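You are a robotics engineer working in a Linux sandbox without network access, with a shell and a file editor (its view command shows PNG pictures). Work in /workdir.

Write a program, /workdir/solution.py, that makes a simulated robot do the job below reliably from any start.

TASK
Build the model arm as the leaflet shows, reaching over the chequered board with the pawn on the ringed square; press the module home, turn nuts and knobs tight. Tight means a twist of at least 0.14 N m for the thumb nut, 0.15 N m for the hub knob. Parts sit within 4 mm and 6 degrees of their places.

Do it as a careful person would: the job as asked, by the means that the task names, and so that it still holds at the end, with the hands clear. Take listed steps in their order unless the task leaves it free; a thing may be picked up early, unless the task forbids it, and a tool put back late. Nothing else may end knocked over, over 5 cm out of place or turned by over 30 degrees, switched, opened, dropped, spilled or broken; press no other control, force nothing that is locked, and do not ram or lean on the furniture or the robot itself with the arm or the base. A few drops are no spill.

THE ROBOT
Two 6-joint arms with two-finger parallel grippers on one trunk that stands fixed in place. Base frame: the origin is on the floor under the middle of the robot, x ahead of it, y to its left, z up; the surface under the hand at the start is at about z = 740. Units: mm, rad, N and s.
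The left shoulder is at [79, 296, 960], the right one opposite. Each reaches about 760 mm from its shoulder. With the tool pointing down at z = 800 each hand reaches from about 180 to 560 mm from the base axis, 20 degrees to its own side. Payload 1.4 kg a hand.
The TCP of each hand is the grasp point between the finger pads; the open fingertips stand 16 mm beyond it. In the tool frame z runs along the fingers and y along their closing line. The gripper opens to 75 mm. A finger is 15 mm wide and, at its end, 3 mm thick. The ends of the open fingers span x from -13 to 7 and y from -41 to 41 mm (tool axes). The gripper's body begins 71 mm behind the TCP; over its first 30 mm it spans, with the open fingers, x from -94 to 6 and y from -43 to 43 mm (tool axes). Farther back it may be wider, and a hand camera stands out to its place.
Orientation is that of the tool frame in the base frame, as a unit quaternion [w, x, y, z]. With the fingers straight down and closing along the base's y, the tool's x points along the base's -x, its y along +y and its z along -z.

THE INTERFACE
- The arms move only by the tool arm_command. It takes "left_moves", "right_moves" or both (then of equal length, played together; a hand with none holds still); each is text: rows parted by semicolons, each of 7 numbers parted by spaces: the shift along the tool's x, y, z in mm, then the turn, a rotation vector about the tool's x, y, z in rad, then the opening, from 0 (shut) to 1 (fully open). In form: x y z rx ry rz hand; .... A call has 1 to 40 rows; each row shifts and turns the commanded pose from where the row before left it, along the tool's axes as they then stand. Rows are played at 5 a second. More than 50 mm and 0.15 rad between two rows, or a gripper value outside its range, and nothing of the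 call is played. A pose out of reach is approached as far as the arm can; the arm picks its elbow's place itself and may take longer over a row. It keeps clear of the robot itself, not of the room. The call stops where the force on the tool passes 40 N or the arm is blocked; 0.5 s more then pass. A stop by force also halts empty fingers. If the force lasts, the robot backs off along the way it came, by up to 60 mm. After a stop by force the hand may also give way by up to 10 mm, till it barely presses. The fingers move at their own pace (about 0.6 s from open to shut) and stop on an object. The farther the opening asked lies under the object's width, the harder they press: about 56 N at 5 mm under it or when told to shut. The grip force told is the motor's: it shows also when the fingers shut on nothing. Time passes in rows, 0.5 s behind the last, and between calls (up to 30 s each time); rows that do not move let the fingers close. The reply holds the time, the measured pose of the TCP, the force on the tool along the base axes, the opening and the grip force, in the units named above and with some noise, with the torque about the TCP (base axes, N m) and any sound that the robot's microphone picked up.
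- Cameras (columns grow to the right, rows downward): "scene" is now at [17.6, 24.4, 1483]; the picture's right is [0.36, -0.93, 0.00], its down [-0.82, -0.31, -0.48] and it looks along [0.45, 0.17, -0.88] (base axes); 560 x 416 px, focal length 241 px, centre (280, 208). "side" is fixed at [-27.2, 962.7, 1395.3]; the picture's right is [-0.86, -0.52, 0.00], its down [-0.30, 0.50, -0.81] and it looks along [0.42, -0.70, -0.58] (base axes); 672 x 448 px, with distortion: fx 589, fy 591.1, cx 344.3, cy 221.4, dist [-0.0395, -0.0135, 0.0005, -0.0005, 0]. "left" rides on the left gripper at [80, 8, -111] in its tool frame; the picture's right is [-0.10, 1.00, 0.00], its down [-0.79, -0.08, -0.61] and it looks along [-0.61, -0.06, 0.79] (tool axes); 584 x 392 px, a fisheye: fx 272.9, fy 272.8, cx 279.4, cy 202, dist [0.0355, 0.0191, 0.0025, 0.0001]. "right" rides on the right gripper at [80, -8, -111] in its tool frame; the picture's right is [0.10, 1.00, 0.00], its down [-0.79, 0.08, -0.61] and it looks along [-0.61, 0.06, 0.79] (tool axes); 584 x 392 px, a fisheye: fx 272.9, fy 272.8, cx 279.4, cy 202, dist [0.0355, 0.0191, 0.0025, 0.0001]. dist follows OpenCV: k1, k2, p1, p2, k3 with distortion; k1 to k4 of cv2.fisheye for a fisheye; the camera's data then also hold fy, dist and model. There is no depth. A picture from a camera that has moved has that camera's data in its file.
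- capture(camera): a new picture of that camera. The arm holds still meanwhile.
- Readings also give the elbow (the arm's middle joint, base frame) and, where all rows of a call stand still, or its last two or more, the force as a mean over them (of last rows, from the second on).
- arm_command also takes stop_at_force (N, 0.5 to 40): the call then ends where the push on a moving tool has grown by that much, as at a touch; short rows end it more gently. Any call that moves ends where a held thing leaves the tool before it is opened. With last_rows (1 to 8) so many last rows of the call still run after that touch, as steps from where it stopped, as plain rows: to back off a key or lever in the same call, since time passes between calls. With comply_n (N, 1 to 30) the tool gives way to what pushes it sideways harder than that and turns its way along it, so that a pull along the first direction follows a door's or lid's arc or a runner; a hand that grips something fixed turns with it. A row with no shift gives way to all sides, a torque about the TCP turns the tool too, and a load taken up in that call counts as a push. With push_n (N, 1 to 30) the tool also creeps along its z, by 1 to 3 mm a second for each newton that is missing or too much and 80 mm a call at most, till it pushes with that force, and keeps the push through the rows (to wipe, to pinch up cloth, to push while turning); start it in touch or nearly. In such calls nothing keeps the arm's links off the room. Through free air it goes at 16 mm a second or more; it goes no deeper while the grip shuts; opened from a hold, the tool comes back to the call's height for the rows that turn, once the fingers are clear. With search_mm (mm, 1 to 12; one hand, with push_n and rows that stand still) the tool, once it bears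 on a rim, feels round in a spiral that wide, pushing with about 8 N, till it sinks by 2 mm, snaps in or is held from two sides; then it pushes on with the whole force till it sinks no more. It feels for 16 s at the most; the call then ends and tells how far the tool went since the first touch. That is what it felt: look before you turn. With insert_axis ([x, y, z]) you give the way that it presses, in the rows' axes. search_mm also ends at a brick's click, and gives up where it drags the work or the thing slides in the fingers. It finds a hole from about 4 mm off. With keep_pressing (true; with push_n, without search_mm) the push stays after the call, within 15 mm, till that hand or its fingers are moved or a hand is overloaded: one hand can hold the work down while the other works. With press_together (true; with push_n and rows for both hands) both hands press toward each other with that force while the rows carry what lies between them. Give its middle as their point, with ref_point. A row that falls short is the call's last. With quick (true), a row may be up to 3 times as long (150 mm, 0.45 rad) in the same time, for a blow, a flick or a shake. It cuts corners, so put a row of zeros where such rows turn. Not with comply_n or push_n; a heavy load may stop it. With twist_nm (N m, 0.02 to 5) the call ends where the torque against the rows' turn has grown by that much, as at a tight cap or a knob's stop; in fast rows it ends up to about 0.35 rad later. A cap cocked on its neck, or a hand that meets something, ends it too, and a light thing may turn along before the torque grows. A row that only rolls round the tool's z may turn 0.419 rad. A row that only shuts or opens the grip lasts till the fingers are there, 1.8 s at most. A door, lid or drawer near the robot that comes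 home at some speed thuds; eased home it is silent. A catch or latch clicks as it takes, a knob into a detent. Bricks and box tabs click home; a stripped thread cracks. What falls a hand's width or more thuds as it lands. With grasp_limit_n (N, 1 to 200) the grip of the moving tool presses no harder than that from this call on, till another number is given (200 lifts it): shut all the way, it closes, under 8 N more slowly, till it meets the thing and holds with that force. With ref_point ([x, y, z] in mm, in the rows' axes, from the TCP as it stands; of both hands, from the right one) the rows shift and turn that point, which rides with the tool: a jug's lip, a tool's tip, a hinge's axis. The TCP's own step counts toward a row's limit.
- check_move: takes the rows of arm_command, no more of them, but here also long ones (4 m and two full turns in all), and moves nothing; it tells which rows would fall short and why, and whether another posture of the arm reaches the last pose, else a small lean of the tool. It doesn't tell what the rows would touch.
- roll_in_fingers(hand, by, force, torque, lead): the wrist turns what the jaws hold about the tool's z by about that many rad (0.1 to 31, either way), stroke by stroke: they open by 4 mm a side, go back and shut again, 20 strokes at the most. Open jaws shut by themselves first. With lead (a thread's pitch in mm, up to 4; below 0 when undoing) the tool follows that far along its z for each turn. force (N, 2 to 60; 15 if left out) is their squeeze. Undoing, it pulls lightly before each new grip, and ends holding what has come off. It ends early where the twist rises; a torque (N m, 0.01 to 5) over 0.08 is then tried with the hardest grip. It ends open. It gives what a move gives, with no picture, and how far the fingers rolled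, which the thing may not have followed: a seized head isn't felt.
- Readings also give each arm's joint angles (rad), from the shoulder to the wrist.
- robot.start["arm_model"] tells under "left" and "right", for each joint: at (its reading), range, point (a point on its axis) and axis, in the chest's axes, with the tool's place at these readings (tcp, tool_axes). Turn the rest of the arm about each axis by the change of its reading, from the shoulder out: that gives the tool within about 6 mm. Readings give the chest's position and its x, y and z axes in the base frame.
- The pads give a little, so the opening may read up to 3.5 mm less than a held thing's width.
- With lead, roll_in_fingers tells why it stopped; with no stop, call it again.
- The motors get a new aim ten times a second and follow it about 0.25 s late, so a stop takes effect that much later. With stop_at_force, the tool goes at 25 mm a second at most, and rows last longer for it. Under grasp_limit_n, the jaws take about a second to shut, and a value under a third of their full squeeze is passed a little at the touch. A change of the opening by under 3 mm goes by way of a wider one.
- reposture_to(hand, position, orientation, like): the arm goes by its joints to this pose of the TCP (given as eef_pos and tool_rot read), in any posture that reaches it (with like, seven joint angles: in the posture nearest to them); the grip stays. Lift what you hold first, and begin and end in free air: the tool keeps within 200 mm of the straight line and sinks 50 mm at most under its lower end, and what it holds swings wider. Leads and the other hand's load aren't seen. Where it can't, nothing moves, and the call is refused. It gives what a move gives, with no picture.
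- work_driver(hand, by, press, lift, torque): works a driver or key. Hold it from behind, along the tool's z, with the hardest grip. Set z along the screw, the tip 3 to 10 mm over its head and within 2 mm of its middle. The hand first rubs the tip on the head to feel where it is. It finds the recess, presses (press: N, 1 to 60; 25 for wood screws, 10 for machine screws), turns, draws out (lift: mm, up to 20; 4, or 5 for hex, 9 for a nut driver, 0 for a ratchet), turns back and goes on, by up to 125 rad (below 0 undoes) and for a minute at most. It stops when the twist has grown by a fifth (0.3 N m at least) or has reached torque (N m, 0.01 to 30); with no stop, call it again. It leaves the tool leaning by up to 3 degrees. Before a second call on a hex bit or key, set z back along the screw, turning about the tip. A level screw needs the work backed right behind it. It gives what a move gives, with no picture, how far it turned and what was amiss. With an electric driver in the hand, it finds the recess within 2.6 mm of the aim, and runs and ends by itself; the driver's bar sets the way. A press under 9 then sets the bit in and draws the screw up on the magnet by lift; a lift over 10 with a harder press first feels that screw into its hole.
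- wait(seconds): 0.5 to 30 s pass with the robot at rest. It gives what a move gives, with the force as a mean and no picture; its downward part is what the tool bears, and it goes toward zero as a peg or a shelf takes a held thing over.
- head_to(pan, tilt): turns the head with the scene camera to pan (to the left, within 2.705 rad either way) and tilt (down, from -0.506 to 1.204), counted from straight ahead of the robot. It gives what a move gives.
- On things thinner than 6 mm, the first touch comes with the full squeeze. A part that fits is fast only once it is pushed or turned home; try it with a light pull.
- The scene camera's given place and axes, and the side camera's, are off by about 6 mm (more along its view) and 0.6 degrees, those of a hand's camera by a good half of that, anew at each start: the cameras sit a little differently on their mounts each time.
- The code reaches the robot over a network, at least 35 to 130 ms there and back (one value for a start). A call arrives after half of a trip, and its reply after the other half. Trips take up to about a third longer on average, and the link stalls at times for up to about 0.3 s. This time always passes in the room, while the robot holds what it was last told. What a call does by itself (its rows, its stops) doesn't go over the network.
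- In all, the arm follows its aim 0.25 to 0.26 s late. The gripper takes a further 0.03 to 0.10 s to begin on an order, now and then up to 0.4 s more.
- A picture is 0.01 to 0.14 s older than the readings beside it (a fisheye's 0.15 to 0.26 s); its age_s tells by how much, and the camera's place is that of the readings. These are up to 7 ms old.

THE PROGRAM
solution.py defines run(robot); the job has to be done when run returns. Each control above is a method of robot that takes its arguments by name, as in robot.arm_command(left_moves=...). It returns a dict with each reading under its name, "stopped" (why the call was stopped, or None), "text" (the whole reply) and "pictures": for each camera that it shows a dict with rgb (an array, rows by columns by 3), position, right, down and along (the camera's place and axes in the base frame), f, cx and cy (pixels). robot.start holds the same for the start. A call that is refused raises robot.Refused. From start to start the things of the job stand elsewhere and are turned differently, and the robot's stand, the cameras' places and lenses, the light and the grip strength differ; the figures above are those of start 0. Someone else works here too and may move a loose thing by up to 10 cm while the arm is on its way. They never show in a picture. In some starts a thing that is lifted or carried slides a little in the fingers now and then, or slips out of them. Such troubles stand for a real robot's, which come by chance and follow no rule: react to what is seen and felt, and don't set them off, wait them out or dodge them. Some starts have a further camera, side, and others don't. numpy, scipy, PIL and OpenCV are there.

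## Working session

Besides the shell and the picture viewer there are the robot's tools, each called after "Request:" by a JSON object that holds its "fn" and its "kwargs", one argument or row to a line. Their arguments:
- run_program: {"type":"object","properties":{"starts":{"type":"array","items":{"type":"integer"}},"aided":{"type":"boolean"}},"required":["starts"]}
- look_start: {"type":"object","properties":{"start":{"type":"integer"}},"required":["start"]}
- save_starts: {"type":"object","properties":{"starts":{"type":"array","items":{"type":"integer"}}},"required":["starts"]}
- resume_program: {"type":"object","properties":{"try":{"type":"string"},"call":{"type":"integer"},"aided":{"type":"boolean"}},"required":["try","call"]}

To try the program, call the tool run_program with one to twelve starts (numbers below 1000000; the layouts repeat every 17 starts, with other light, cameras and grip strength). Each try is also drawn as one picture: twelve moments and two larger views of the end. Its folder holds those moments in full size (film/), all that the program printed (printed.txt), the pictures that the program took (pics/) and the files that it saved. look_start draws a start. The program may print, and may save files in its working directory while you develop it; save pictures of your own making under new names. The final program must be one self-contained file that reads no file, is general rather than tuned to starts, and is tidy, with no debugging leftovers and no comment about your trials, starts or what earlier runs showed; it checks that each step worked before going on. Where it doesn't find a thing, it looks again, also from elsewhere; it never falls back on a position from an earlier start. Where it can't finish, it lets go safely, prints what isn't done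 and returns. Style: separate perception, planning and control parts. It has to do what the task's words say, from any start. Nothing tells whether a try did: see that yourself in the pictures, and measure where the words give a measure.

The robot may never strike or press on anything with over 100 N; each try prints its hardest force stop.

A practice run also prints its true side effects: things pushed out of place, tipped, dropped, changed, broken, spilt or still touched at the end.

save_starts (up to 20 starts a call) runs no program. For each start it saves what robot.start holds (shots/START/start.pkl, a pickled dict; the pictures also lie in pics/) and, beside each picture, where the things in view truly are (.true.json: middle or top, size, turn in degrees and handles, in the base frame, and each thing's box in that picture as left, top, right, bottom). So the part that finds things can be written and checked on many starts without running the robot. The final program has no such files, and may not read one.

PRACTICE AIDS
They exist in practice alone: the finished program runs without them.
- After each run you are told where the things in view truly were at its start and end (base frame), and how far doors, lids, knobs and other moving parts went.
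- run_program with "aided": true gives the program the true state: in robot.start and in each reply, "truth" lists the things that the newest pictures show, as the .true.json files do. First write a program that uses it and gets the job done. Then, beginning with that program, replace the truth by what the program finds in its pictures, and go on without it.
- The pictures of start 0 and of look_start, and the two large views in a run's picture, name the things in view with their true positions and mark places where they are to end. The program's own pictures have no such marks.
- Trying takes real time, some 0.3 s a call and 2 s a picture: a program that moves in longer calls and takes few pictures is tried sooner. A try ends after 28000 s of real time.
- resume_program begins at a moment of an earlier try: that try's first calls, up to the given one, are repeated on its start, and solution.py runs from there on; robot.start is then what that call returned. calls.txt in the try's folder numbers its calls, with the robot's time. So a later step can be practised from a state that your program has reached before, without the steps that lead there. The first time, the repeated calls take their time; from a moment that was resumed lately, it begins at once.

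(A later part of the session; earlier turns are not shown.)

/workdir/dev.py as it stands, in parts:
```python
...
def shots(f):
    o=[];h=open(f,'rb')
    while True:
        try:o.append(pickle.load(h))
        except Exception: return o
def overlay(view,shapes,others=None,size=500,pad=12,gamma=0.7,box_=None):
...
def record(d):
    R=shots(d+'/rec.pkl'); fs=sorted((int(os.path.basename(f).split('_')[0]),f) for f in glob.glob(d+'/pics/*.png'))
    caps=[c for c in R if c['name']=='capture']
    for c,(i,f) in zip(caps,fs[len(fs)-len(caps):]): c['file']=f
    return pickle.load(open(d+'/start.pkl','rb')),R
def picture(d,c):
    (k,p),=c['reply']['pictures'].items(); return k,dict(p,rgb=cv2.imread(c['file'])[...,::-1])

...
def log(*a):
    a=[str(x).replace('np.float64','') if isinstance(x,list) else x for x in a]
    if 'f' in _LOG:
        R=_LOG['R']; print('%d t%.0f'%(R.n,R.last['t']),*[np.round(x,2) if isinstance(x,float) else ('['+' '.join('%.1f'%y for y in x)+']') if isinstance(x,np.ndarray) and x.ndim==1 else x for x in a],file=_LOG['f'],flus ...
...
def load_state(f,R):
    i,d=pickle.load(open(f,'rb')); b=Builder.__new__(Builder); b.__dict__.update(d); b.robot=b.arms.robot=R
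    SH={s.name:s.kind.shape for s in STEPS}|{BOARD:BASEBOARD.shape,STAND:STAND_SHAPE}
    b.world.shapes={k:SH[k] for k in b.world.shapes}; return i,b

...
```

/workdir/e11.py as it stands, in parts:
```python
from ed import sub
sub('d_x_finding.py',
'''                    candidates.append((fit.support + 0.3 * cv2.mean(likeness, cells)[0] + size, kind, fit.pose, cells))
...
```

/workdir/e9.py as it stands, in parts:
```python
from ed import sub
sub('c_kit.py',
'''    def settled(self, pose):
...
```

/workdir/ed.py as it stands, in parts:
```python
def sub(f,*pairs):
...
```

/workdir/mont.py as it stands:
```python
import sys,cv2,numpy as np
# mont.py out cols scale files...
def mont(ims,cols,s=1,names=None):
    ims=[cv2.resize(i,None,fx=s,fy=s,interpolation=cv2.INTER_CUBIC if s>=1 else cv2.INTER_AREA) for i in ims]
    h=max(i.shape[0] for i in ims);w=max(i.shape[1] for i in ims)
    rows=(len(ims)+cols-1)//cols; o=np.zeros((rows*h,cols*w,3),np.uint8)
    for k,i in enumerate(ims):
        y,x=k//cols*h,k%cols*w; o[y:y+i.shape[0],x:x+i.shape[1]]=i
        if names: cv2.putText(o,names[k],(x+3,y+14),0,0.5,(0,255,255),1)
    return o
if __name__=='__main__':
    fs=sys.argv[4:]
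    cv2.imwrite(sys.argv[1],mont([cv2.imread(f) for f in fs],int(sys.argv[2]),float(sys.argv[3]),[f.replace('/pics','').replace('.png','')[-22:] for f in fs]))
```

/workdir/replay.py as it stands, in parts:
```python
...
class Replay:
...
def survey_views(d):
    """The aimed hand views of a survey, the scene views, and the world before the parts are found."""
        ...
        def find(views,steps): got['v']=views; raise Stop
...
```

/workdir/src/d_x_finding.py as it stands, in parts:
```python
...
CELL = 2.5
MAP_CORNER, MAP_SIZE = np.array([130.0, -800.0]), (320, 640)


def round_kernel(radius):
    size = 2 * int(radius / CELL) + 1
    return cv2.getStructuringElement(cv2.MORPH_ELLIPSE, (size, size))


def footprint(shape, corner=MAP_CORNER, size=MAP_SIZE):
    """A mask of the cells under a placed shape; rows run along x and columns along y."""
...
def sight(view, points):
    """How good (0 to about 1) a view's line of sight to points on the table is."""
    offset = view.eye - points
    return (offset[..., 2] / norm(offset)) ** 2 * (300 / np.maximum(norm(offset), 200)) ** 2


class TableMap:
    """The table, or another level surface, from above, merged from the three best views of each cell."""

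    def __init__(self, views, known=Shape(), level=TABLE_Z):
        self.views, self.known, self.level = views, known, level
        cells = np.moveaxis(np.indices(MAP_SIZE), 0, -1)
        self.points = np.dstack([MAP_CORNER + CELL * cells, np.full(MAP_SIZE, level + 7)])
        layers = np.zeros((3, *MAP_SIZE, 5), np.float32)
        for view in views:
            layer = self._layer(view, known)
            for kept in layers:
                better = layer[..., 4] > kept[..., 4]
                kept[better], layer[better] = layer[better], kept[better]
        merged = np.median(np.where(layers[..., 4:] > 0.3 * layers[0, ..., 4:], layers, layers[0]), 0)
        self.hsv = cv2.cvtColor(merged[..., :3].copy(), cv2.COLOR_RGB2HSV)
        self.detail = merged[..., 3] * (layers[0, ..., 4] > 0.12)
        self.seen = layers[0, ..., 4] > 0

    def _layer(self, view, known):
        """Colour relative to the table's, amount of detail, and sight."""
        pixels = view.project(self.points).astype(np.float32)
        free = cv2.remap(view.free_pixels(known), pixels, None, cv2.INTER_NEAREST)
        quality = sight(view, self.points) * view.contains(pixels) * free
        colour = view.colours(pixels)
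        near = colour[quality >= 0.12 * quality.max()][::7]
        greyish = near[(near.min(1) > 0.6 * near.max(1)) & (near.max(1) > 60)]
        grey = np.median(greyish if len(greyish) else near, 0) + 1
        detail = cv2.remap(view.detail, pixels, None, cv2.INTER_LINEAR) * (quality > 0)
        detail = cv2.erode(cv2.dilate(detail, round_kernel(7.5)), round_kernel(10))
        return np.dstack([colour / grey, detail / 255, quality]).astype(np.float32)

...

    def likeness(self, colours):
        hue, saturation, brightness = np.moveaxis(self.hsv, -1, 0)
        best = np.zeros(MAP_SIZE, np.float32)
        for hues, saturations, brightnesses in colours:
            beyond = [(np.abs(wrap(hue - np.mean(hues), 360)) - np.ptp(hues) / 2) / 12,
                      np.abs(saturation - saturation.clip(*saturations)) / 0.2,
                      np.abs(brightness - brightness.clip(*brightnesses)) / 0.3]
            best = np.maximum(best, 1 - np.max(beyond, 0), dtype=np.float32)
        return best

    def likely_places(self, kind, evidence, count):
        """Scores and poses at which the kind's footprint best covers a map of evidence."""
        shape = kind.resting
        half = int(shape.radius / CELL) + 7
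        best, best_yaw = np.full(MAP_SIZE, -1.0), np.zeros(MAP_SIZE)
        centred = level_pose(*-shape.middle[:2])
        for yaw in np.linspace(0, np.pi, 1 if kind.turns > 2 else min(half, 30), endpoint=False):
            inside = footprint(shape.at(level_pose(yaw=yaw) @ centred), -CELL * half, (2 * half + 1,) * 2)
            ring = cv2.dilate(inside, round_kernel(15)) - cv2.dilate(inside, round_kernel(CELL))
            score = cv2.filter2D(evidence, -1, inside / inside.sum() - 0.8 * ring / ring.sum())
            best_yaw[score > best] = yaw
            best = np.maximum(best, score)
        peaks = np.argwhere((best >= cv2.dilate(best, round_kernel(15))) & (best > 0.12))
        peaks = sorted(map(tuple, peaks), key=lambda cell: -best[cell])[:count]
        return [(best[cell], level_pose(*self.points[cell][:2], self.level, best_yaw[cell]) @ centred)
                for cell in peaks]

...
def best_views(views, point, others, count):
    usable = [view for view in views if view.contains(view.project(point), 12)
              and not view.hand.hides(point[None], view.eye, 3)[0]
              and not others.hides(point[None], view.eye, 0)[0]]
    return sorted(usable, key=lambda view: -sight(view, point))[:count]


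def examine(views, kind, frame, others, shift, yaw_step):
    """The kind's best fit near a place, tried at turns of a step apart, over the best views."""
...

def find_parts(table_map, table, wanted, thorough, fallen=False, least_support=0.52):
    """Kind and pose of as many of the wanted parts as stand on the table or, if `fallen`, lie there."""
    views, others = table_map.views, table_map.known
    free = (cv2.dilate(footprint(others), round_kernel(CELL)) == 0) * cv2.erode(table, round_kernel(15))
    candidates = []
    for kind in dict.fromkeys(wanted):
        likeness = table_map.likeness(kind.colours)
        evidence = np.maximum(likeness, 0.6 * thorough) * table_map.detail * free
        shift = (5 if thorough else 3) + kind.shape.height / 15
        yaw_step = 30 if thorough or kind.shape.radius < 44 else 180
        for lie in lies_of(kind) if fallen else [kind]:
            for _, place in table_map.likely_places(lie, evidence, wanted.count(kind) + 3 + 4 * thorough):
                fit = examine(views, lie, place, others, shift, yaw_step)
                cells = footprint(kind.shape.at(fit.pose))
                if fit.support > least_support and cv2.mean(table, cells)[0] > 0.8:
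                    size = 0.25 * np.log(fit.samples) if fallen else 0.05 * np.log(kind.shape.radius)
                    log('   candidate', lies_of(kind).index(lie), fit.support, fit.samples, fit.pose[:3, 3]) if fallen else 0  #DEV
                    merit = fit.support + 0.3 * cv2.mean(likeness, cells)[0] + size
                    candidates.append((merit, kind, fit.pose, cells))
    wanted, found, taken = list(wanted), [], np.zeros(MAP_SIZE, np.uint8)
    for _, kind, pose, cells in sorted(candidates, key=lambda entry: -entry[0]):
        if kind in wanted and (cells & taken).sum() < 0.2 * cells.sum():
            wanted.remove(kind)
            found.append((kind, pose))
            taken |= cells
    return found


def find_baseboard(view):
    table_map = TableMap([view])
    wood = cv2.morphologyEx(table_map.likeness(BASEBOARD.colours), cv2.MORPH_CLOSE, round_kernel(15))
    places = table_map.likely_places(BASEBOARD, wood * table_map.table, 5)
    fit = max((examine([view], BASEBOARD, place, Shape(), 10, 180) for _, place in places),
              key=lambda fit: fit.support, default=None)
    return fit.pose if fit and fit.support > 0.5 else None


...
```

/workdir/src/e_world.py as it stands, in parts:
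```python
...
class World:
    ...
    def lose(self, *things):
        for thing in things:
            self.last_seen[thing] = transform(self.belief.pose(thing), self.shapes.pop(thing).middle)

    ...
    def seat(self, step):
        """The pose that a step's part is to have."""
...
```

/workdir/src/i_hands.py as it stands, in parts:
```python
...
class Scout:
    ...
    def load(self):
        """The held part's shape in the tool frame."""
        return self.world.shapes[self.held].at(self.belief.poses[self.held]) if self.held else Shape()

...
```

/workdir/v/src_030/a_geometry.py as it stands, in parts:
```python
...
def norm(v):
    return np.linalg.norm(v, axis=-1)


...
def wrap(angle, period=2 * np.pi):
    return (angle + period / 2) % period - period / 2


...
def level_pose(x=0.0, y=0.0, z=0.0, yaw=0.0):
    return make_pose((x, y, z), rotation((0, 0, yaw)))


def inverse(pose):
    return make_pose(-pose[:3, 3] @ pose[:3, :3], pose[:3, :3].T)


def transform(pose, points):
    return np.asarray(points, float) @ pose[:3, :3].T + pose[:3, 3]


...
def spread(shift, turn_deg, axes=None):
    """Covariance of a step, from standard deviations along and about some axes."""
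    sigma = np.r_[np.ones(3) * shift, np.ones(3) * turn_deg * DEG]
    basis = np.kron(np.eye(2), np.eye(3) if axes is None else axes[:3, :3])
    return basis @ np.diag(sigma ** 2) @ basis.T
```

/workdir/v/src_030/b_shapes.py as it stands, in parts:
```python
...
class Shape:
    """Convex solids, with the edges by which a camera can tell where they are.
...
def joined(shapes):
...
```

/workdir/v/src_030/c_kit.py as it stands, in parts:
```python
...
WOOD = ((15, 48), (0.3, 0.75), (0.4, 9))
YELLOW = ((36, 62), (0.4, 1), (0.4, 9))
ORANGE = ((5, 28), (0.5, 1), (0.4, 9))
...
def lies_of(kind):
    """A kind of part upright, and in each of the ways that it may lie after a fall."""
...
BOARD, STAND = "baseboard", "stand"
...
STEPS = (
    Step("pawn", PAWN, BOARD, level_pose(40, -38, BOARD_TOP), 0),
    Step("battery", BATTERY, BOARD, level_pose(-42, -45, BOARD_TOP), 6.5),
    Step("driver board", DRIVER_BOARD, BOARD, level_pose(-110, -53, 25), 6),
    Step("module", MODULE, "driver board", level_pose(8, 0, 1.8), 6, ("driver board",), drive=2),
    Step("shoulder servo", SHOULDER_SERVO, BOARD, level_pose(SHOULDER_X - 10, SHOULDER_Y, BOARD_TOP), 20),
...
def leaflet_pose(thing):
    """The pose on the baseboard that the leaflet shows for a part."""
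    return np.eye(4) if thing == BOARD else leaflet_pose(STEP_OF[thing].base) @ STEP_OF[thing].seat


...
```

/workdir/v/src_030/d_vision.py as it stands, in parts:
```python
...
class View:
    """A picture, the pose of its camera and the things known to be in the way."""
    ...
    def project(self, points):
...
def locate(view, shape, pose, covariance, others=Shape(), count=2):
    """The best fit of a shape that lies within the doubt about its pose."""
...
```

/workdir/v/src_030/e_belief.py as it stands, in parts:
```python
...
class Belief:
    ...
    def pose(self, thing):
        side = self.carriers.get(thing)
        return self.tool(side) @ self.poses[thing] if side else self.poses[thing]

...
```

View /workdir/v/show.png

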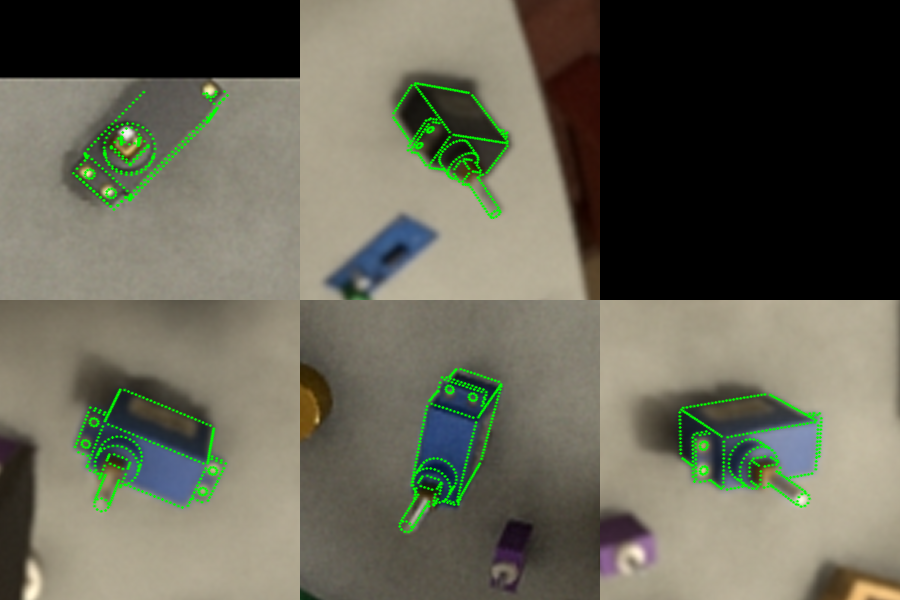

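```bash
cd /workdir; cat src/d_vision.py | sed -n 1,110p; ls -d runs/0{14,19,21,22,23}_* | tr '\n' ' '; ls v/vw_* | wc -l
```

```text
# =============================================================================
# Perception: fitting shapes to pictures
# =============================================================================

EDGE_SIGMA = 0.6
EDGE_DIRECTIONS = 12
LENS_CIRCLE = 312


class View:
    """A picture, the pose of its camera and the things known to be in the way."""

    def __init__(self, picture, pose=None):
        self.image = picture["rgb"].astype(np.float32)
        self.focal = np.array([picture["f"], picture.get("fy", picture["f"])])
        self.centre = np.array([picture["cx"], picture["cy"]])
        self.fisheye = picture.get("model") == "fisheye"
        self.distortion = np.asarray(picture.get("dist", np.zeros(4)), float)
        axes = orthonormal(np.transpose([picture[key] for key in ("right", "down", "along")]))
        self.pose = make_pose(picture["position"], axes) if pose is None else pose
        self.hand = Shape()

    @property
    def eye(self):
        return self.pose[:3, 3]

    def project(self, points):
        local = (points - self.eye) @ self.pose[:3, :3]
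        if self.fisheye:
            across = norm(local[..., :2]) + 1e-9
            angle = np.arctan2(across, local[..., 2])
            scale = angle * np.polyval(np.r_[self.distortion[::-1], 1], angle ** 2) / across
        else:
            scale = 1 / np.maximum(local[..., 2], 1e-3)
        return self.centre + self.focal * local[..., :2] * scale[..., None]

    def pixel_rates(self, points):
        """Pixels per mm of each point's motion along the three axes, as N x 3 x 2."""
        return (self.project(points[:, None] + 0.01 * np.eye(3))
                - self.project(points)[:, None]) / 0.01

    def contains(self, pixels, border=4):
        size = np.array(self.image.shape[1::-1])
        inside = ((pixels > border) & (pixels < size - 1 - border)).all(-1)
        return inside & (norm(pixels - self.centre) < LENS_CIRCLE - border) if self.fisheye else inside

    def colours(self, pixels, interpolation=cv2.INTER_LINEAR):
        return cv2.remap(self.image, pixels.astype(np.float32), None, interpolation,
                         borderMode=cv2.BORDER_REPLICATE)

    def free_pixels(self, shape):
        """A mask of the picture that is 0 where the hand or a placed shape shows."""
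        mask = np.ones(self.image.shape[:2], np.uint8)
        for corners in self.hand.solids + shape.solids:
            points = np.linspace(corners[:, None], corners[None], 5).reshape(-1, 3)
            points = points[(points - self.eye) @ self.pose[:3, 2] > 0]
            if len(points):
                cv2.fillConvexPoly(mask, cv2.convexHull(self.project(points).astype(np.int32)), 0)
        return cv2.erode(mask, np.ones((5, 5)))

    @cached_property
    def grain(self):
        """The typical size of the colour slope where there is no edge."""
        smooth = cv2.GaussianBlur(self.image, (0, 0), 0.8)
        return 0.25 + 1.5 * np.percentile(norm(smooth[20:300, 62:-58] - smooth[20:300, 60:-60]) / 2, 35)

    @cached_property
    def detail(self):
        """How clearly (0 to 255) each pixel lies at something sharper than a shadow."""
        fine = norm(cv2.GaussianBlur(self.image, (0, 0), 1) - cv2.GaussianBlur(self.image, (0, 0), 2))
        noise = 0.15 + np.percentile(fine[20:300, 60:-60], 35)
        return (255 * (cv2.dilate(fine, np.ones((2, 2))) / (2.5 * noise) - 1).clip(0, 1)).astype(np.uint8)

    @cached_property
    def edge_maps(self):
        """For each direction of an edge's normal, how clearly (0 to 255) each pixel shows one."""
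        smooth = cv2.GaussianBlur(self.image, (0, 0), 0.8)
        dx, dy = (cv2.Sobel(smooth, cv2.CV_32F, a, 1 - a, scale=1 / 8) for a in (1, 0))
        xx, xy, yy = (cv2.transform(a * b, np.ones((1, 3))) for a, b in ((dx, dx), (dx, dy), (dy, dy)))
        around = cv2.dilate(xx + yy, np.ones((3, 3)))
        floor = np.float32((2.5 * self.grain) ** 2) + 0.3 * (xx + yy) + 0.7 * around
        maps = []
        for angle in np.arange(EDGE_DIRECTIONS, dtype=np.float32) * (2 * np.pi / EDGE_DIRECTIONS):
            aligned = (xx - yy) * np.cos(angle) + 2 * xy * np.sin(angle)
            maps.append(cv2.convertScaleAbs(np.maximum(2 * aligned - xx - yy, 0) / floor, alpha=255))
        return np.array(maps)

    def visible_edges(self, shape, others):
        """The edge samples of a placed shape that show, with their pixels and normals."""
        edges = shape.edges_from(self.eye)
        edges = edges[self.contains(self.project(edges[:, :3]))]
        for blocker, margin in ((self.hand, 1.2), (shape, -0.05), (others, -0.3)):
            edges = edges[~blocker.hides(edges[:, :3], self.eye, margin)]
        pixels = self.project(edges[:, :3])
        along = unit(self.project(edges[:, :3] + 0.1 * edges[:, 3:6]) - pixels)
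        return edges, pixels, along[:, ::-1] * (1, -1)

    def nearest_edges(self, edges, pixels, normals, reach):
        """How far along its normal each sample finds an edge, and how clear (0 to 1) that is."""
        offsets = np.arange(-reach - 1.5, reach + 1.6, 0.5)
        path = pixels[:, None] + normals[:, None] * offsets[:, None]
        along = (normals[:, ::-1] * (1, -1))[:, None]
        profile = sum(self.colours(path + along * aside, cv2.INTER_CUBIC)
                      for aside in (-1.2, 0, 1.2)) / 3
        slope = (profile[:, 4:] + profile[:, 3:-1] - profile[:, 1:-3] - profile[:, :-4]) / 3
        strength = norm(slope)
        brighter = ((self.project(edges[:, :3] + 0.1 * edges[:, 6:9]) - pixels) * normals).sum(1)
        before, here, after = strength[:, :-2], strength[:, 1:-1], strength[:, 2:]
        offsets = offsets[3:-3]
        peak = (here >= before) & (here > after) & (here > 2 * self.grain)
runs/014_start0 runs/014_start1 runs/014_start10 runs/014_start11 runs/014_start12 runs/014_start2 runs/014_start3 runs/014_start4 runs/014_start6 runs/014_start7 runs/014_start8 runs/014_start9 runs/019_start9 runs/021_start0 runs/021_start10 runs/021_start12 runs/021_start13 runs/021_start14 runs/021_start15 runs/021_start16 runs/021_start2 runs/021_start28 runs/021_start4 runs/021_start5 runs/021_start9 runs/022_start5 runs/023_start19 runs/023_start20 runs/023_start21 runs/023_start22 runs/023_start23 runs/023_start24 runs/023_start25 runs/023_start26 runs/023_start27 runs/023_start39 runs/023_start5 runs/023_start56 25
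```

```bash
cd /workdir; cat > e12.py <<'EOF'
from ed import sub
sub('d_x_finding.py',
'''class TableMap:
''','''def likeness(hsv, colours):
    """How like (0 to 1) the best of some colours each value is."""
    hue, saturation, brightness = np.moveaxis(hsv, -1, 0)
    best = np.zeros_like(hue)
    for hues, saturations, brightnesses in colours:
        beyond = [(np.abs(wrap(hue - np.mean(hues), 360)) - np.ptp(hues) / 2) / 12,
                  np.abs(saturation - saturation.clip(*saturations)) / 0.2,
                  np.abs(brightness - brightness.clip(*brightnesses)) / 0.3]
        best = np.maximum(best, 1 - np.max(beyond, 0), dtype=np.float32)
    return best


class TableMap:
''',
'''        self.views, self.known, self.level = views, known, level
''','''        self.views, self.known, self.level, self.greys = views, known, level, {}
''',
'''        grey = np.median(greyish if len(greyish) else near, 0) + 1
''','''        self.greys[view] = grey = np.median(greyish if len(greyish) else near, 0) + 1
''',
('    def likeness(self, colours):','    def likely_places('),
'''    def colour_match(self, kind, pose):
        """How well (0 to 1) the colours within a placed part's outline suit its kind."""
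        placed = kind.shape.at(pose)
        body = max(placed.solids, key=lambda corners: np.ptp(corners, axis=0).prod())
        points = np.linspace(body, np.tile(body.mean(0), (len(body), 1)), 8)[2:-1]
        colours = [view.colours(view.project(points)) / self.greys[view]
                   for view in best_views(self.views, body.mean(0), self.known, 3)]
        return likeness(cv2.cvtColor(np.vstack(colours), cv2.COLOR_RGB2HSV), kind.colours).mean() if colours else 0.0

''',
'''        likeness = table_map.likeness(kind.colours)
        evidence = np.maximum(likeness, 0.6 * thorough) * table_map.detail * free
''','''        evidence = np.maximum(likeness(table_map.hsv, kind.colours), 0.6 * thorough) * table_map.detail * free
''',
'''0.3 * cv2.mean(likeness, cells)[0]''','''0.3 * table_map.colour_match(kind, fit.pose)''',
'''table_map.likeness(BASEBOARD.colours)''','''likeness(table_map.hsv, BASEBOARD.colours)''')
EOF
python e12.py; cat > t97.py <<'EOF'
from replay import *
import dev
res={}
for d in sys.argv[2:]:
  try:
    views,sv_,B0,B,sc=survey_views(d); f=sorted(glob.glob('runs/%s/state_*.pkl'%d),key=lambda f:int(f.split('_')[-1][:-4]))[0]; _,b=load_state(f,None)
  except Exception as e: print(d,'skip',repr(e)[:60]); continue
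  tm=TableMap(views,BASEBOARD.shape.at(B)+sc); r=res[d]={}
  for st in STEPS:
    if st.name in b.world.shapes:
        P=b.belief.pose(st.name); k=st.kind
        if k is MODEL_GRIPPER: k=LOADED_STAND; P=b.belief.pose(STAND)
        r[st.name]=tm.colour_match(k,P)
        if k is SHOULDER_SERVO: r['X black as blue']=tm.colour_match(ELBOW_SERVO,P)
        if k is ELBOW_SERVO: r['X blue as black']=tm.colour_match(SHOULDER_SERVO,P)
        if k is HUB_KNOB: r['X knob as weight'+st.name[0]]=tm.colour_match(COUNTERWEIGHT,P)
        if k in(COUNTERWEIGHT,THUMB_NUT): r['X as knob '+st.name]=tm.colour_match(HUB_KNOB,P)
pickle.dump(res,open(sys.argv[1],'wb'))
EOF
(python t97.py v/cm1.pkl $(cd runs; ls -d 029_* 027_start3* 028_*) & python t97.py v/cm2.pkl $(cd runs; ls -d 030_* 027_start[4-9]*) ; wait); cat > t98.py <<'EOF'
import pickle,numpy as np
R=pickle.load(open('v/cm1.pkl','rb'))|pickle.load(open('v/cm2.pkl','rb'))
for k in next(iter(R.values())):
    v=sorted((float(r[k]),d[9:]) for d,r in R.items() if k in r); print('%-32s'%k,*['%.2f(%s)'%x for x in v[:3]],'med %.2f'%v[len(v)//2][0],*['%.2f(%s)'%x for x in v[-2:]])
EOF
python t98.py
```

```text
pawn                             0.62(46) 0.62(46) 0.63(158) med 0.89 1.00(141) 1.00(40)
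battery                          0.66(50) 0.68(142) 0.73(140) med 0.96 0.99(139) 0.99(114)
driver board                     0.69(31) 0.71(31) 0.75(106) med 0.87 0.95(90) 0.95(73)
module                           0.44(104) 0.47(167) 0.48(150) med 0.58 0.73(41) 0.74(106)
shoulder servo                   0.17(140) 0.75(106) 0.80(112) med 0.94 0.99(46) 0.99(114)
X black as blue                  0.00(102) 0.00(103) 0.00(104) med 0.00 0.11(141) 0.90(140)
clamp bar                        0.84(124) 0.86(158) 0.87(107) med 0.97 1.00(46) 1.00(144)
first thumb nut                  0.71(50) 0.73(46) 0.73(104) med 0.97 1.00(141) 1.00(90)
X as knob first thumb nut        0.00(116) 0.00(144) 0.00(42) med 0.01 0.03(73) 0.04(50)
second thumb nut                 0.38(50) 0.67(42) 0.69(142) med 0.96 1.00(141) 1.00(37)
X as knob second thumb nut       0.00(106) 0.00(116) 0.00(133) med 0.01 0.04(50) 0.04(141)
shoulder horn                    0.86(145) 0.86(45) 0.87(45) med 0.96 1.00(102) 1.00(50)
upper arm                        0.82(50) 0.85(152) 0.87(102) med 0.94 1.00(158) 1.00(73)
shoulder knob                    0.64(151) 0.83(145) 0.84(152) med 0.98 1.00(114) 1.00(90)
X knob as weights                0.00(113) 0.00(144) 0.00(90) med 0.01 0.07(50) 0.08(152)
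first counterweight              0.62(140) 0.62(106) 0.64(46) med 0.85 0.95(115) 0.96(141)
X as knob first counterweight    0.00(103) 0.00(107) 0.00(113) med 0.00 0.04(37) 0.07(50)
second counterweight             0.34(50) 0.43(35) 0.59(103) med 0.91 0.96(37) 0.96(102)
X as knob second counterweight   0.00(104) 0.00(106) 0.00(107) med 0.00 0.03(143) 0.03(102)
elbow servo                      0.81(142) 0.85(113) 0.86(40) med 0.91 0.94(103) 0.94(106)
X blue as black                  0.03(41) 0.06(103) 0.07(31) med 0.11 0.17(140) 0.20(142)
elbow horn                       0.89(158) 0.90(124) 0.90(103) med 0.94 0.97(140) 0.97(104)
forearm                          0.89(151) 0.94(133) 0.95(150) med 0.98 1.00(106) 1.00(144)
elbow knob                       0.64(90) 0.69(124) 0.70(150) med 0.96 1.00(151) 1.00(140)
X knob as weighte                0.00(113) 0.00(116) 0.00(143) med 0.00 0.01(114) 0.02(42)
model gripper                    0.66(145) 0.66(43) 0.68(73) med 0.94 1.00(151) 1.00(37)
finger servo                     0.64(102) 0.65(35) 0.66(150) med 0.79 0.95(145) 0.95(43)
push rod                         0.00(124) 0.93(114) 0.95(46) med 0.99 1.00(35) 1.00(90)
```

```bash
cd /workdir; cat > e13.py <<'EOF'
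from ed import sub
sub('c_kit.py','YELLOW = ((36, 62)','YELLOW = ((32, 62)')
sub('d_x_finding.py',
('def find_parts(','def find_baseboard'),
'''def find_parts(table_map, table, wanted, thorough, fallen=False, least_support=0.52):
    """Kind and pose of as many of the wanted parts as stand on the table or, if `fallen`, lie there."""
    views, others = table_map.views, table_map.known
    vacant = table * (footprint(others) == 0)
    free = cv2.erode(vacant, round_kernel(CELL)) * cv2.erode(table, round_kernel(15))
    candidates = []
    for kind in dict.fromkeys(wanted):
        evidence = np.maximum(likeness(table_map.hsv, kind.colours), 0.6 * thorough) * table_map.detail * free
        shift = (5 if thorough else 3) + kind.shape.height / 15
        yaw_step = 30 if thorough or kind.shape.radius < 44 else 180
        for lie in lies_of(kind) if fallen else [kind]:
            for _, place in table_map.likely_places(lie, evidence, wanted.count(kind) + 3 + 4 * thorough):
                fit = examine(views, lie, place, others, shift, yaw_step)
                cells, match = footprint(kind.shape.at(fit.pose)), table_map.colour_match(kind, fit.pose)
                log('   candidate', lies_of(kind).index(lie), fit.support, fit.samples, match, fit.pose[:3, 3]) if fallen and fit.support > 0.5 else 0  #DEV
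                if fit.support > least_support and match > LEAST_MATCH and cv2.mean(vacant, cells)[0] > 0.7:
                    size = 0.25 * np.log(fit.samples) if fallen else 0.05 * np.log(kind.shape.radius)
                    candidates.append((fit.support + 0.3 * match + size, kind, fit.pose, cells))
    wanted, found, taken = list(wanted), [], np.zeros(MAP_SIZE, np.uint8)
    for _, kind, pose, cells in sorted(candidates, key=lambda entry: -entry[0]):
        if kind in wanted and (cells & taken).sum() < 0.2 * cells.sum():
            wanted.remove(kind)
            found.append((kind, pose))
            taken |= cells
    return found


''',
'''MAP_CORNER, MAP_SIZE = np.array([130.0, -800.0]), (320, 640)
''','''MAP_CORNER, MAP_SIZE = np.array([130.0, -800.0]), (320, 640)
LEAST_MATCH = 0.28
''')
EOF
python e13.py; (python t97.py v/cm1.pkl $(cd runs; ls -d 029_* 027_start3* 028_*) & python t97.py v/cm2.pkl $(cd runs; ls -d 030_* 027_start[4-9]*) ; wait); python t98.py | grep -v '^X' | grep 'nut\|weight\|batt'
cat > t99.py <<'EOF'
"""survey's finding on cached views, against the places saved by the run"""
from replay import *
import dev
for d in sys.argv[1:]:
    views,sv_,B0,B,sc=survey_views(d); f=sorted(glob.glob('runs/%s/state_*.pkl'%d),key=lambda f:int(f.split('_')[-1][:-4]))[0]; _,b=load_state(f,None); w=b.world
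    old={st.name:transform(b.belief.pose(st.name),st.kind.shape.middle) for st in STEPS if st.name in w.shapes}
    w.lose(*[k for k in w.shapes if k!=BOARD]); w.scenery=Shape(w.scenery.solids[:1]); n=[]
    fp=dev.find_parts
    def fp2(*a): n.append(len(a[2])); return fp(*a)
    dev.find_parts=fp2; w.find(views,STEPS); dev.find_parts=fp; out=[]
    for st in STEPS:
        if st.name not in w.shapes: out.append(st.name+' MISSING'); continue
        m=transform(b.belief.pose(st.name),st.kind.shape.middle)
        if norm(m-old.get(st.name,0))>4: out.append('%s %s'%(st.name,m[:2].round()))
    print(d,n,out,flush=True)
EOF
(python t99.py $(cd runs; ls -d 029_* 027_start3* 028_*) > v/a.txt & python t99.py $(cd runs; ls -d 030_* 027_start[4-9]*) > v/b.txt; wait); cat v/a.txt v/b.txt | grep -v '\[20\] \[\]'
```

```text
battery                          0.66(50) 0.68(142) 0.73(140) med 0.96 0.99(139) 0.99(114)
first thumb nut                  0.71(50) 0.73(46) 0.74(104) med 0.98 1.00(102) 1.00(141)
second thumb nut                 0.39(50) 0.67(42) 0.69(142) med 0.97 1.00(37) 1.00(90)
first counterweight              0.63(140) 0.64(106) 0.64(46) med 0.86 0.96(115) 0.97(141)
second counterweight             0.34(50) 0.43(35) 0.60(103) med 0.92 0.96(106) 0.96(37)
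027_start31 [20, 1] []
027_start35 [20, 1] []
027_start37 [20, 1] []
028_start31 [20, 1] []
028_start46 [20, 1] []
028_start73 [20] ['push rod [717.  -8.]']
029_start103 [20, 1] []
029_start106 [20, 1] []
027_start40 [20, 1] []
027_start46 [20, 1] []
027_start50 [20, 2] []
030_start139 [20, 2] []
030_start140 [20, 1] ['shoulder servo [250. 302.]']
030_start145 [20, 1] []
```

```bash
cd /workdir; cat > t100.py <<'EOF'
from replay import *
ims=[]
for d,n in (('027_start50','second counterweight'),('027_start50','second thumb nut'),('027_start35','second counterweight'),('029_start104','module')):
    views,sv_,B0,B,sc=survey_views(d); f=sorted(glob.glob('runs/%s/state_*.pkl'%d),key=lambda f:int(f.split('_')[-1][:-4]))[0]; _,b=load_state(f,None)
    known=BASEBOARD.shape.at(B)+sc; tm=TableMap(views,known); k=STEP_OF[n].kind; P=b.belief.pose(n); p=transform(P,k.shape.middle)
    vs=best_views(views,p,known,3); o=[]
    for v in vs: tm.views=[v]; o.append((round(float(sight(v,p)),2),round(float(tm.colour_match(k,P)),2)))
    print(d,n,p,o)
    row=[overlay(v,[k.shape.at(P)],size=200,pad=15,gamma=1) for v in vs]; row+=[0*row[0]]*(3-len(row)); ims.append(np.vstack(row))
cv2.imwrite('v/show.png',np.hstack(ims))
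EOF
python t100.py
```

```text
027_start50 second counterweight [272.38  13.95 747.3 ] [(0.8, 0.13), (0.68, 0.83), (0.6, 0.07)]
027_start50 second thumb nut [302.37 225.23 747.1 ] [(0.92, 0.1), (0.76, 0.08), (0.41, 0.98)]
027_start35 second counterweight [295.89  -7.81 747.3 ] [(0.9, 0.15), (0.81, 1.0), (0.63, 0.14)]
029_start104 module [398.22 437.66 749.  ] [(1.04, 0.31), (0.58, 0.49), (0.52, 0.53)]
```

View /workdir/v/show.png

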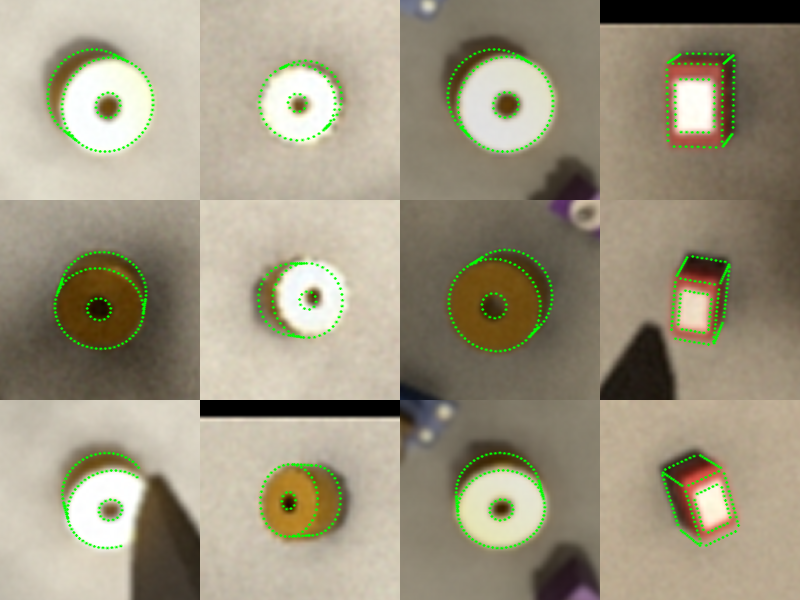

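```bash
cd /workdir; cat > e14.py <<'EOF'
from ed import sub
sub('d_x_finding.py',
'''        """How well (0 to 1) the colours within a placed part's outline suit its kind."""''',
'''        """How well (0 to 1) the colours within a placed part's outline suit its kind, in the view with least glare."""''',
'''        return likeness(cv2.cvtColor(np.vstack(colours), cv2.COLOR_RGB2HSV), kind.colours).mean() if colours else 0.0
''','''        return max((likeness(cv2.cvtColor(rgb, cv2.COLOR_RGB2HSV), kind.colours).mean() for rgb in colours), default=0)
''')
EOF
python e14.py; (python t97.py v/cm1.pkl $(cd runs; ls -d 029_* 027_start3* 028_*) & python t97.py v/cm2.pkl $(cd runs; ls -d 030_* 027_start[4-9]*) ; wait); python t98.py | cut -c1-110
```

```text
pawn                             0.73(158) 0.82(145) 0.91(150) med 1.00 1.00(45) 1.00(90)
battery                          0.98(112) 0.98(141) 0.98(40) med 1.00 1.00(45) 1.00(50)
driver board                     0.85(106) 0.87(43) 0.88(133) med 0.96 1.00(45) 1.00(45)
module                           0.53(104) 0.61(167) 0.64(133) med 0.83 0.96(50) 0.97(152)
shoulder servo                   0.30(140) 0.92(116) 0.92(150) med 0.99 1.00(46) 1.00(90)
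X black as blue                  0.00(102) 0.00(103) 0.00(104) med 0.00 0.32(141) 1.00(140)
clamp bar                        0.96(124) 0.96(133) 0.97(31) med 1.00 1.00(46) 1.00(50)
first thumb nut                  0.97(143) 0.97(112) 0.98(145) med 1.00 1.00(50) 1.00(90)
X as knob first thumb nut        0.00(116) 0.00(144) 0.00(42) med 0.02 0.04(102) 0.06(50)
second thumb nut                 0.95(133) 0.96(31) 0.97(45) med 1.00 1.00(73) 1.00(90)
X as knob second thumb nut       0.00(106) 0.00(116) 0.00(133) med 0.02 0.06(50) 0.06(102)
shoulder horn                    0.89(145) 0.92(45) 0.93(45) med 0.98 1.00(50) 1.00(90)
upper arm                        0.90(50) 0.95(144) 0.95(102) med 0.98 1.00(73) 1.00(90)
shoulder knob                    0.92(145) 0.96(151) 0.97(150) med 1.00 1.00(46) 1.00(90)
X knob as weights                0.00(113) 0.00(144) 0.00(90) med 0.01 0.23(152) 0.24(50)
first counterweight              0.92(133) 0.92(31) 0.92(116) med 0.97 0.99(50) 1.00(150)
X as knob first counterweight    0.00(103) 0.00(107) 0.00(113) med 0.00 0.12(37) 0.20(50)
second counterweight             0.83(50) 0.93(103) 0.93(133) med 0.97 0.99(140) 1.00(35)
X as knob second counterweight   0.00(104) 0.00(106) 0.00(107) med 0.00 0.09(143) 0.10(102)
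elbow servo                      0.88(142) 0.89(113) 0.90(40) med 0.96 1.00(140) 1.00(41)
X blue as black                  0.07(41) 0.09(103) 0.11(116) med 0.15 0.29(140) 0.30(142)
elbow horn                       0.91(158) 0.93(124) 0.93(73) med 0.96 1.00(43) 1.00(140)
forearm                          1.00(150) 1.00(151) 1.00(167) med 1.00 1.00(73) 1.00(90)
elbow knob                       0.96(158) 0.97(143) 0.97(124) med 1.00 1.00(50) 1.00(73)
X knob as weighte                0.00(113) 0.00(116) 0.00(143) med 0.00 0.03(42) 0.03(114)
model gripper                    0.78(112) 0.81(73) 0.82(43) med 1.00 1.00(45) 1.00(50)
finger servo                     0.73(102) 0.79(150) 0.82(133) med 0.91 1.00(142) 1.00(41)
push rod                         0.00(124) 0.98(116) 0.99(150) med 1.00 1.00(50) 1.00(90)
```

```bash
cd /workdir; cat > t101.py <<'EOF'
from dev import *
import re
SH={s.name:s.kind.shape for s in STEPS}|{BOARD:BASEBOARD.shape}
for d in sorted(glob.glob('runs/030_*')):
    S,R=record(d); Rn={c['n']:c for c in R}; F=shots(d+'/fits.pkl'); out=[]; i=0; want=False
    for l in open(d+'/log.txt'):
        w=l.split()
        if len(w)<3: continue
        if w[2]=='STATE': i=int(w[4])
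        if w[2]=='stroke': want=True
        elif want and w[2]=='see':
            want=False; n=int(w[0]); st=STEPS[i]; fs=[f for f in F if f[0]==n and f[1]==st.base]
            if not fs: continue
            f=fs[-1]; v=View(picture(d,Rn[n])[1],f[2]); v.hand=Shape(f[5]); B=f[3]@inverse(leaflet_pose(st.base))
            others=joined([BASEBOARD.shape.at(B)]+[s.kind.shape.at(B@leaflet_pose(s.name)) for s in STEPS[:i]])
            P=f[3]@st.seat@level_pose(z=st.drive); a=locate(v,st.kind.shape,P,spread(1,1.5),others,3); c=locate(v,st.kind.shape,P,spread([2,2,4],[4,4,5]),others,4)
            out.append('%d: %.2f/%.2f n%d'%(i,a.support,c.support,a.samples))
    print(d[5:],' | '.join(out))
EOF
python t101.py
```

```text
030_start139 6: 0.68/0.71 n83 | 7: 0.70/0.70 n83 | 10: 0.61/0.68 n100 | 16: 0.66/0.66 n100
030_start140 6: 0.74/0.74 n83 | 7: 0.64/0.68 n83 | 10: 0.65/0.65 n100 | 16: 0.63/0.67 n100
030_start141 6: 0.69/0.70 n83 | 7: 0.44/0.46 n82 | 7: 0.28/0.34 n87 | 7: 0.28/0.32 n89 | 7: 0.28/0.38 n87 | 7: 0.26/0.39 n88 | 7: 0.30/0.35 n84 | 7: 0.25/0.34 n87 | 7: 0.25/0.37 n87 | 7: 0.28/0.35 n89 | 7: 0.31/0.31 n84
030_start142 6: 0.68/0.69 n83 | 6: 0.22/0.26 n82 | 6: 0.71/0.73 n82 | 7: 0.65/0.67 n83 | 10: 0.64/0.66 n100 | 16: 0.70/0.70 n101
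030_start143 6: 0.74/0.75 n83 | 7: 0.65/0.67 n83 | 10: 0.66/0.67 n100 | 16: 0.64/0.62 n101
030_start144 6: 0.66/0.66 n88 | 7: 0.69/0.70 n82 | 10: 0.63/0.65 n100 | 16: 0.70/0.70 n101
030_start145 6: 0.68/0.70 n84 | 7: 0.66/0.70 n83 | 10: 0.67/0.69 n100 | 16: 0.70/0.71 n101
030_start150 6: 0.66/0.68 n82 | 7: 0.70/0.71 n83 | 10: 0.56/0.59 n100 | 16: 0.64/0.67 n101
030_start151 6: 0.67/0.68 n83 | 7: 0.65/0.68 n84 | 10: 0.61/0.63 n100 | 16: 0.76/0.76 n101
030_start152 6: 0.77/0.78 n83 | 7: 0.65/0.69 n83 | 10: 0.67/0.69 n101 | 16: 0.60/0.64 n100
030_start158 6: 0.73/0.73 n83 | 7: 0.56/0.60 n82 | 10: 0.63/0.66 n101 | 16: 0.74/0.74 n101
030_start167 6: 0.70/0.73 n83 | 7: 0.72/0.74 n84 | 10: 0.66/0.67 n101 | 16: 0.59/0.63 n100
```

```bash
cd /workdir; python - <<'EOF'
from dev import *
d='runs/030_start141'; S,R=record(d); Rn={c['n']:c for c in R}
ims=[cv2.imread(Rn[n]['file'])[::-1,::-1] for n in (613,624)]
cv2.imwrite('v/show.png',np.hstack(ims))
EOF
```

```text
(no output)
```

View /workdir/v/show.png

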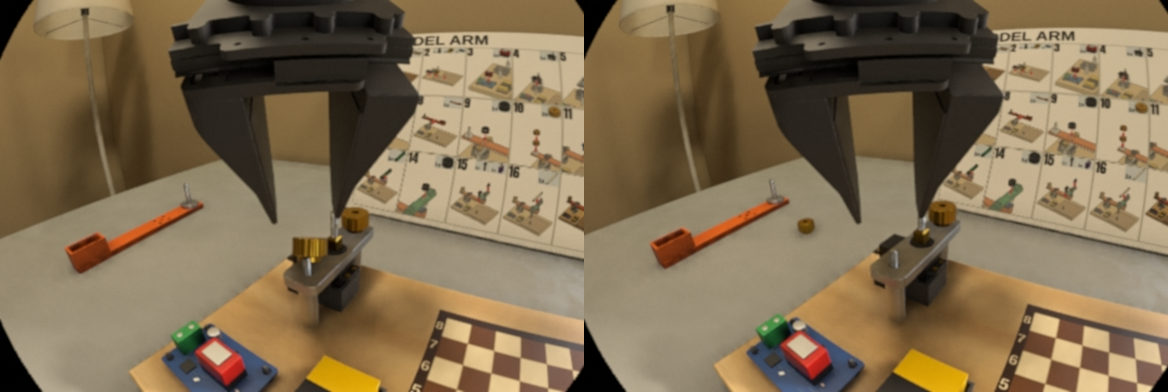

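```bash
cd /workdir; for f in runs/030_*/log.txt runs/029_*/log.txt; do awk '/ stroke /{printf " "} / turned /{printf "."} /torque grew/{printf "T"}' $f; echo; done | sed -E 's/\.{10}/X/g'; grep -h TEXT runs/030_*/log.txt | sed -E 's/^[0-9]+ t[0-9]+ +TEXT //; s/[0-9.]+/N/g' | cut -c1-150 | sort | uniq -c | sort -rn | head -20
```

```text
 X.TT XTT XTT XTT
 X.TT XTT XTT X........TT
 XXXXX.......TT          
 .  X...TT X.....TT XTT XX..TT
 X.TT X.TT XTT XX....TT
 XXX........TT X..TT XX.TT XX.......TT
 XX..TT X.TT X..TT XX.......TT
 XX........TT XTT X....TT XX..TT
 XXTT X.TT XTT XX....TT
 X.TT XTT XTT X........TT
 XXXXX........TT X.........TT XX....TT XX.......TT
 XX........TT XTT X....TT XX..TT
 X.TT XTT XTT XTT
 X......TT X...TT XTT XTT
 XXX..TT X.TT X....TT XX.......TT
 X.TT XTT XTT X........TT
 XXXXX.....TT X.........TT XX....TT XX.......TT
 X..TT X.TT XTT X......TT
 X..TT XTT XTT XXTT
 XX.....TT X.TT X....TT XX....TT
 X.TT XTT XTT X.....TT
 XX.....TT XTT X......TT XX..TT
 XXXXX.....TT X.........TT XX....TT XXX..TT
 XX.....TT X.TT X....TT XX..TT
     82 stopped in row N (left hand): the torque grew by the amount asked; the commanded pose is now the measured one
     12 heard: snap
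      8 stopped in row N (right hand): the torque grew by the amount asked; the commanded pose is now the measured one
      2 stopped in row N (right hand): the held thing left the tool; the commanded pose is now the measured one
      1 stopped in row N (left hand): the held thing left the tool; the commanded pose is now the measured one
```

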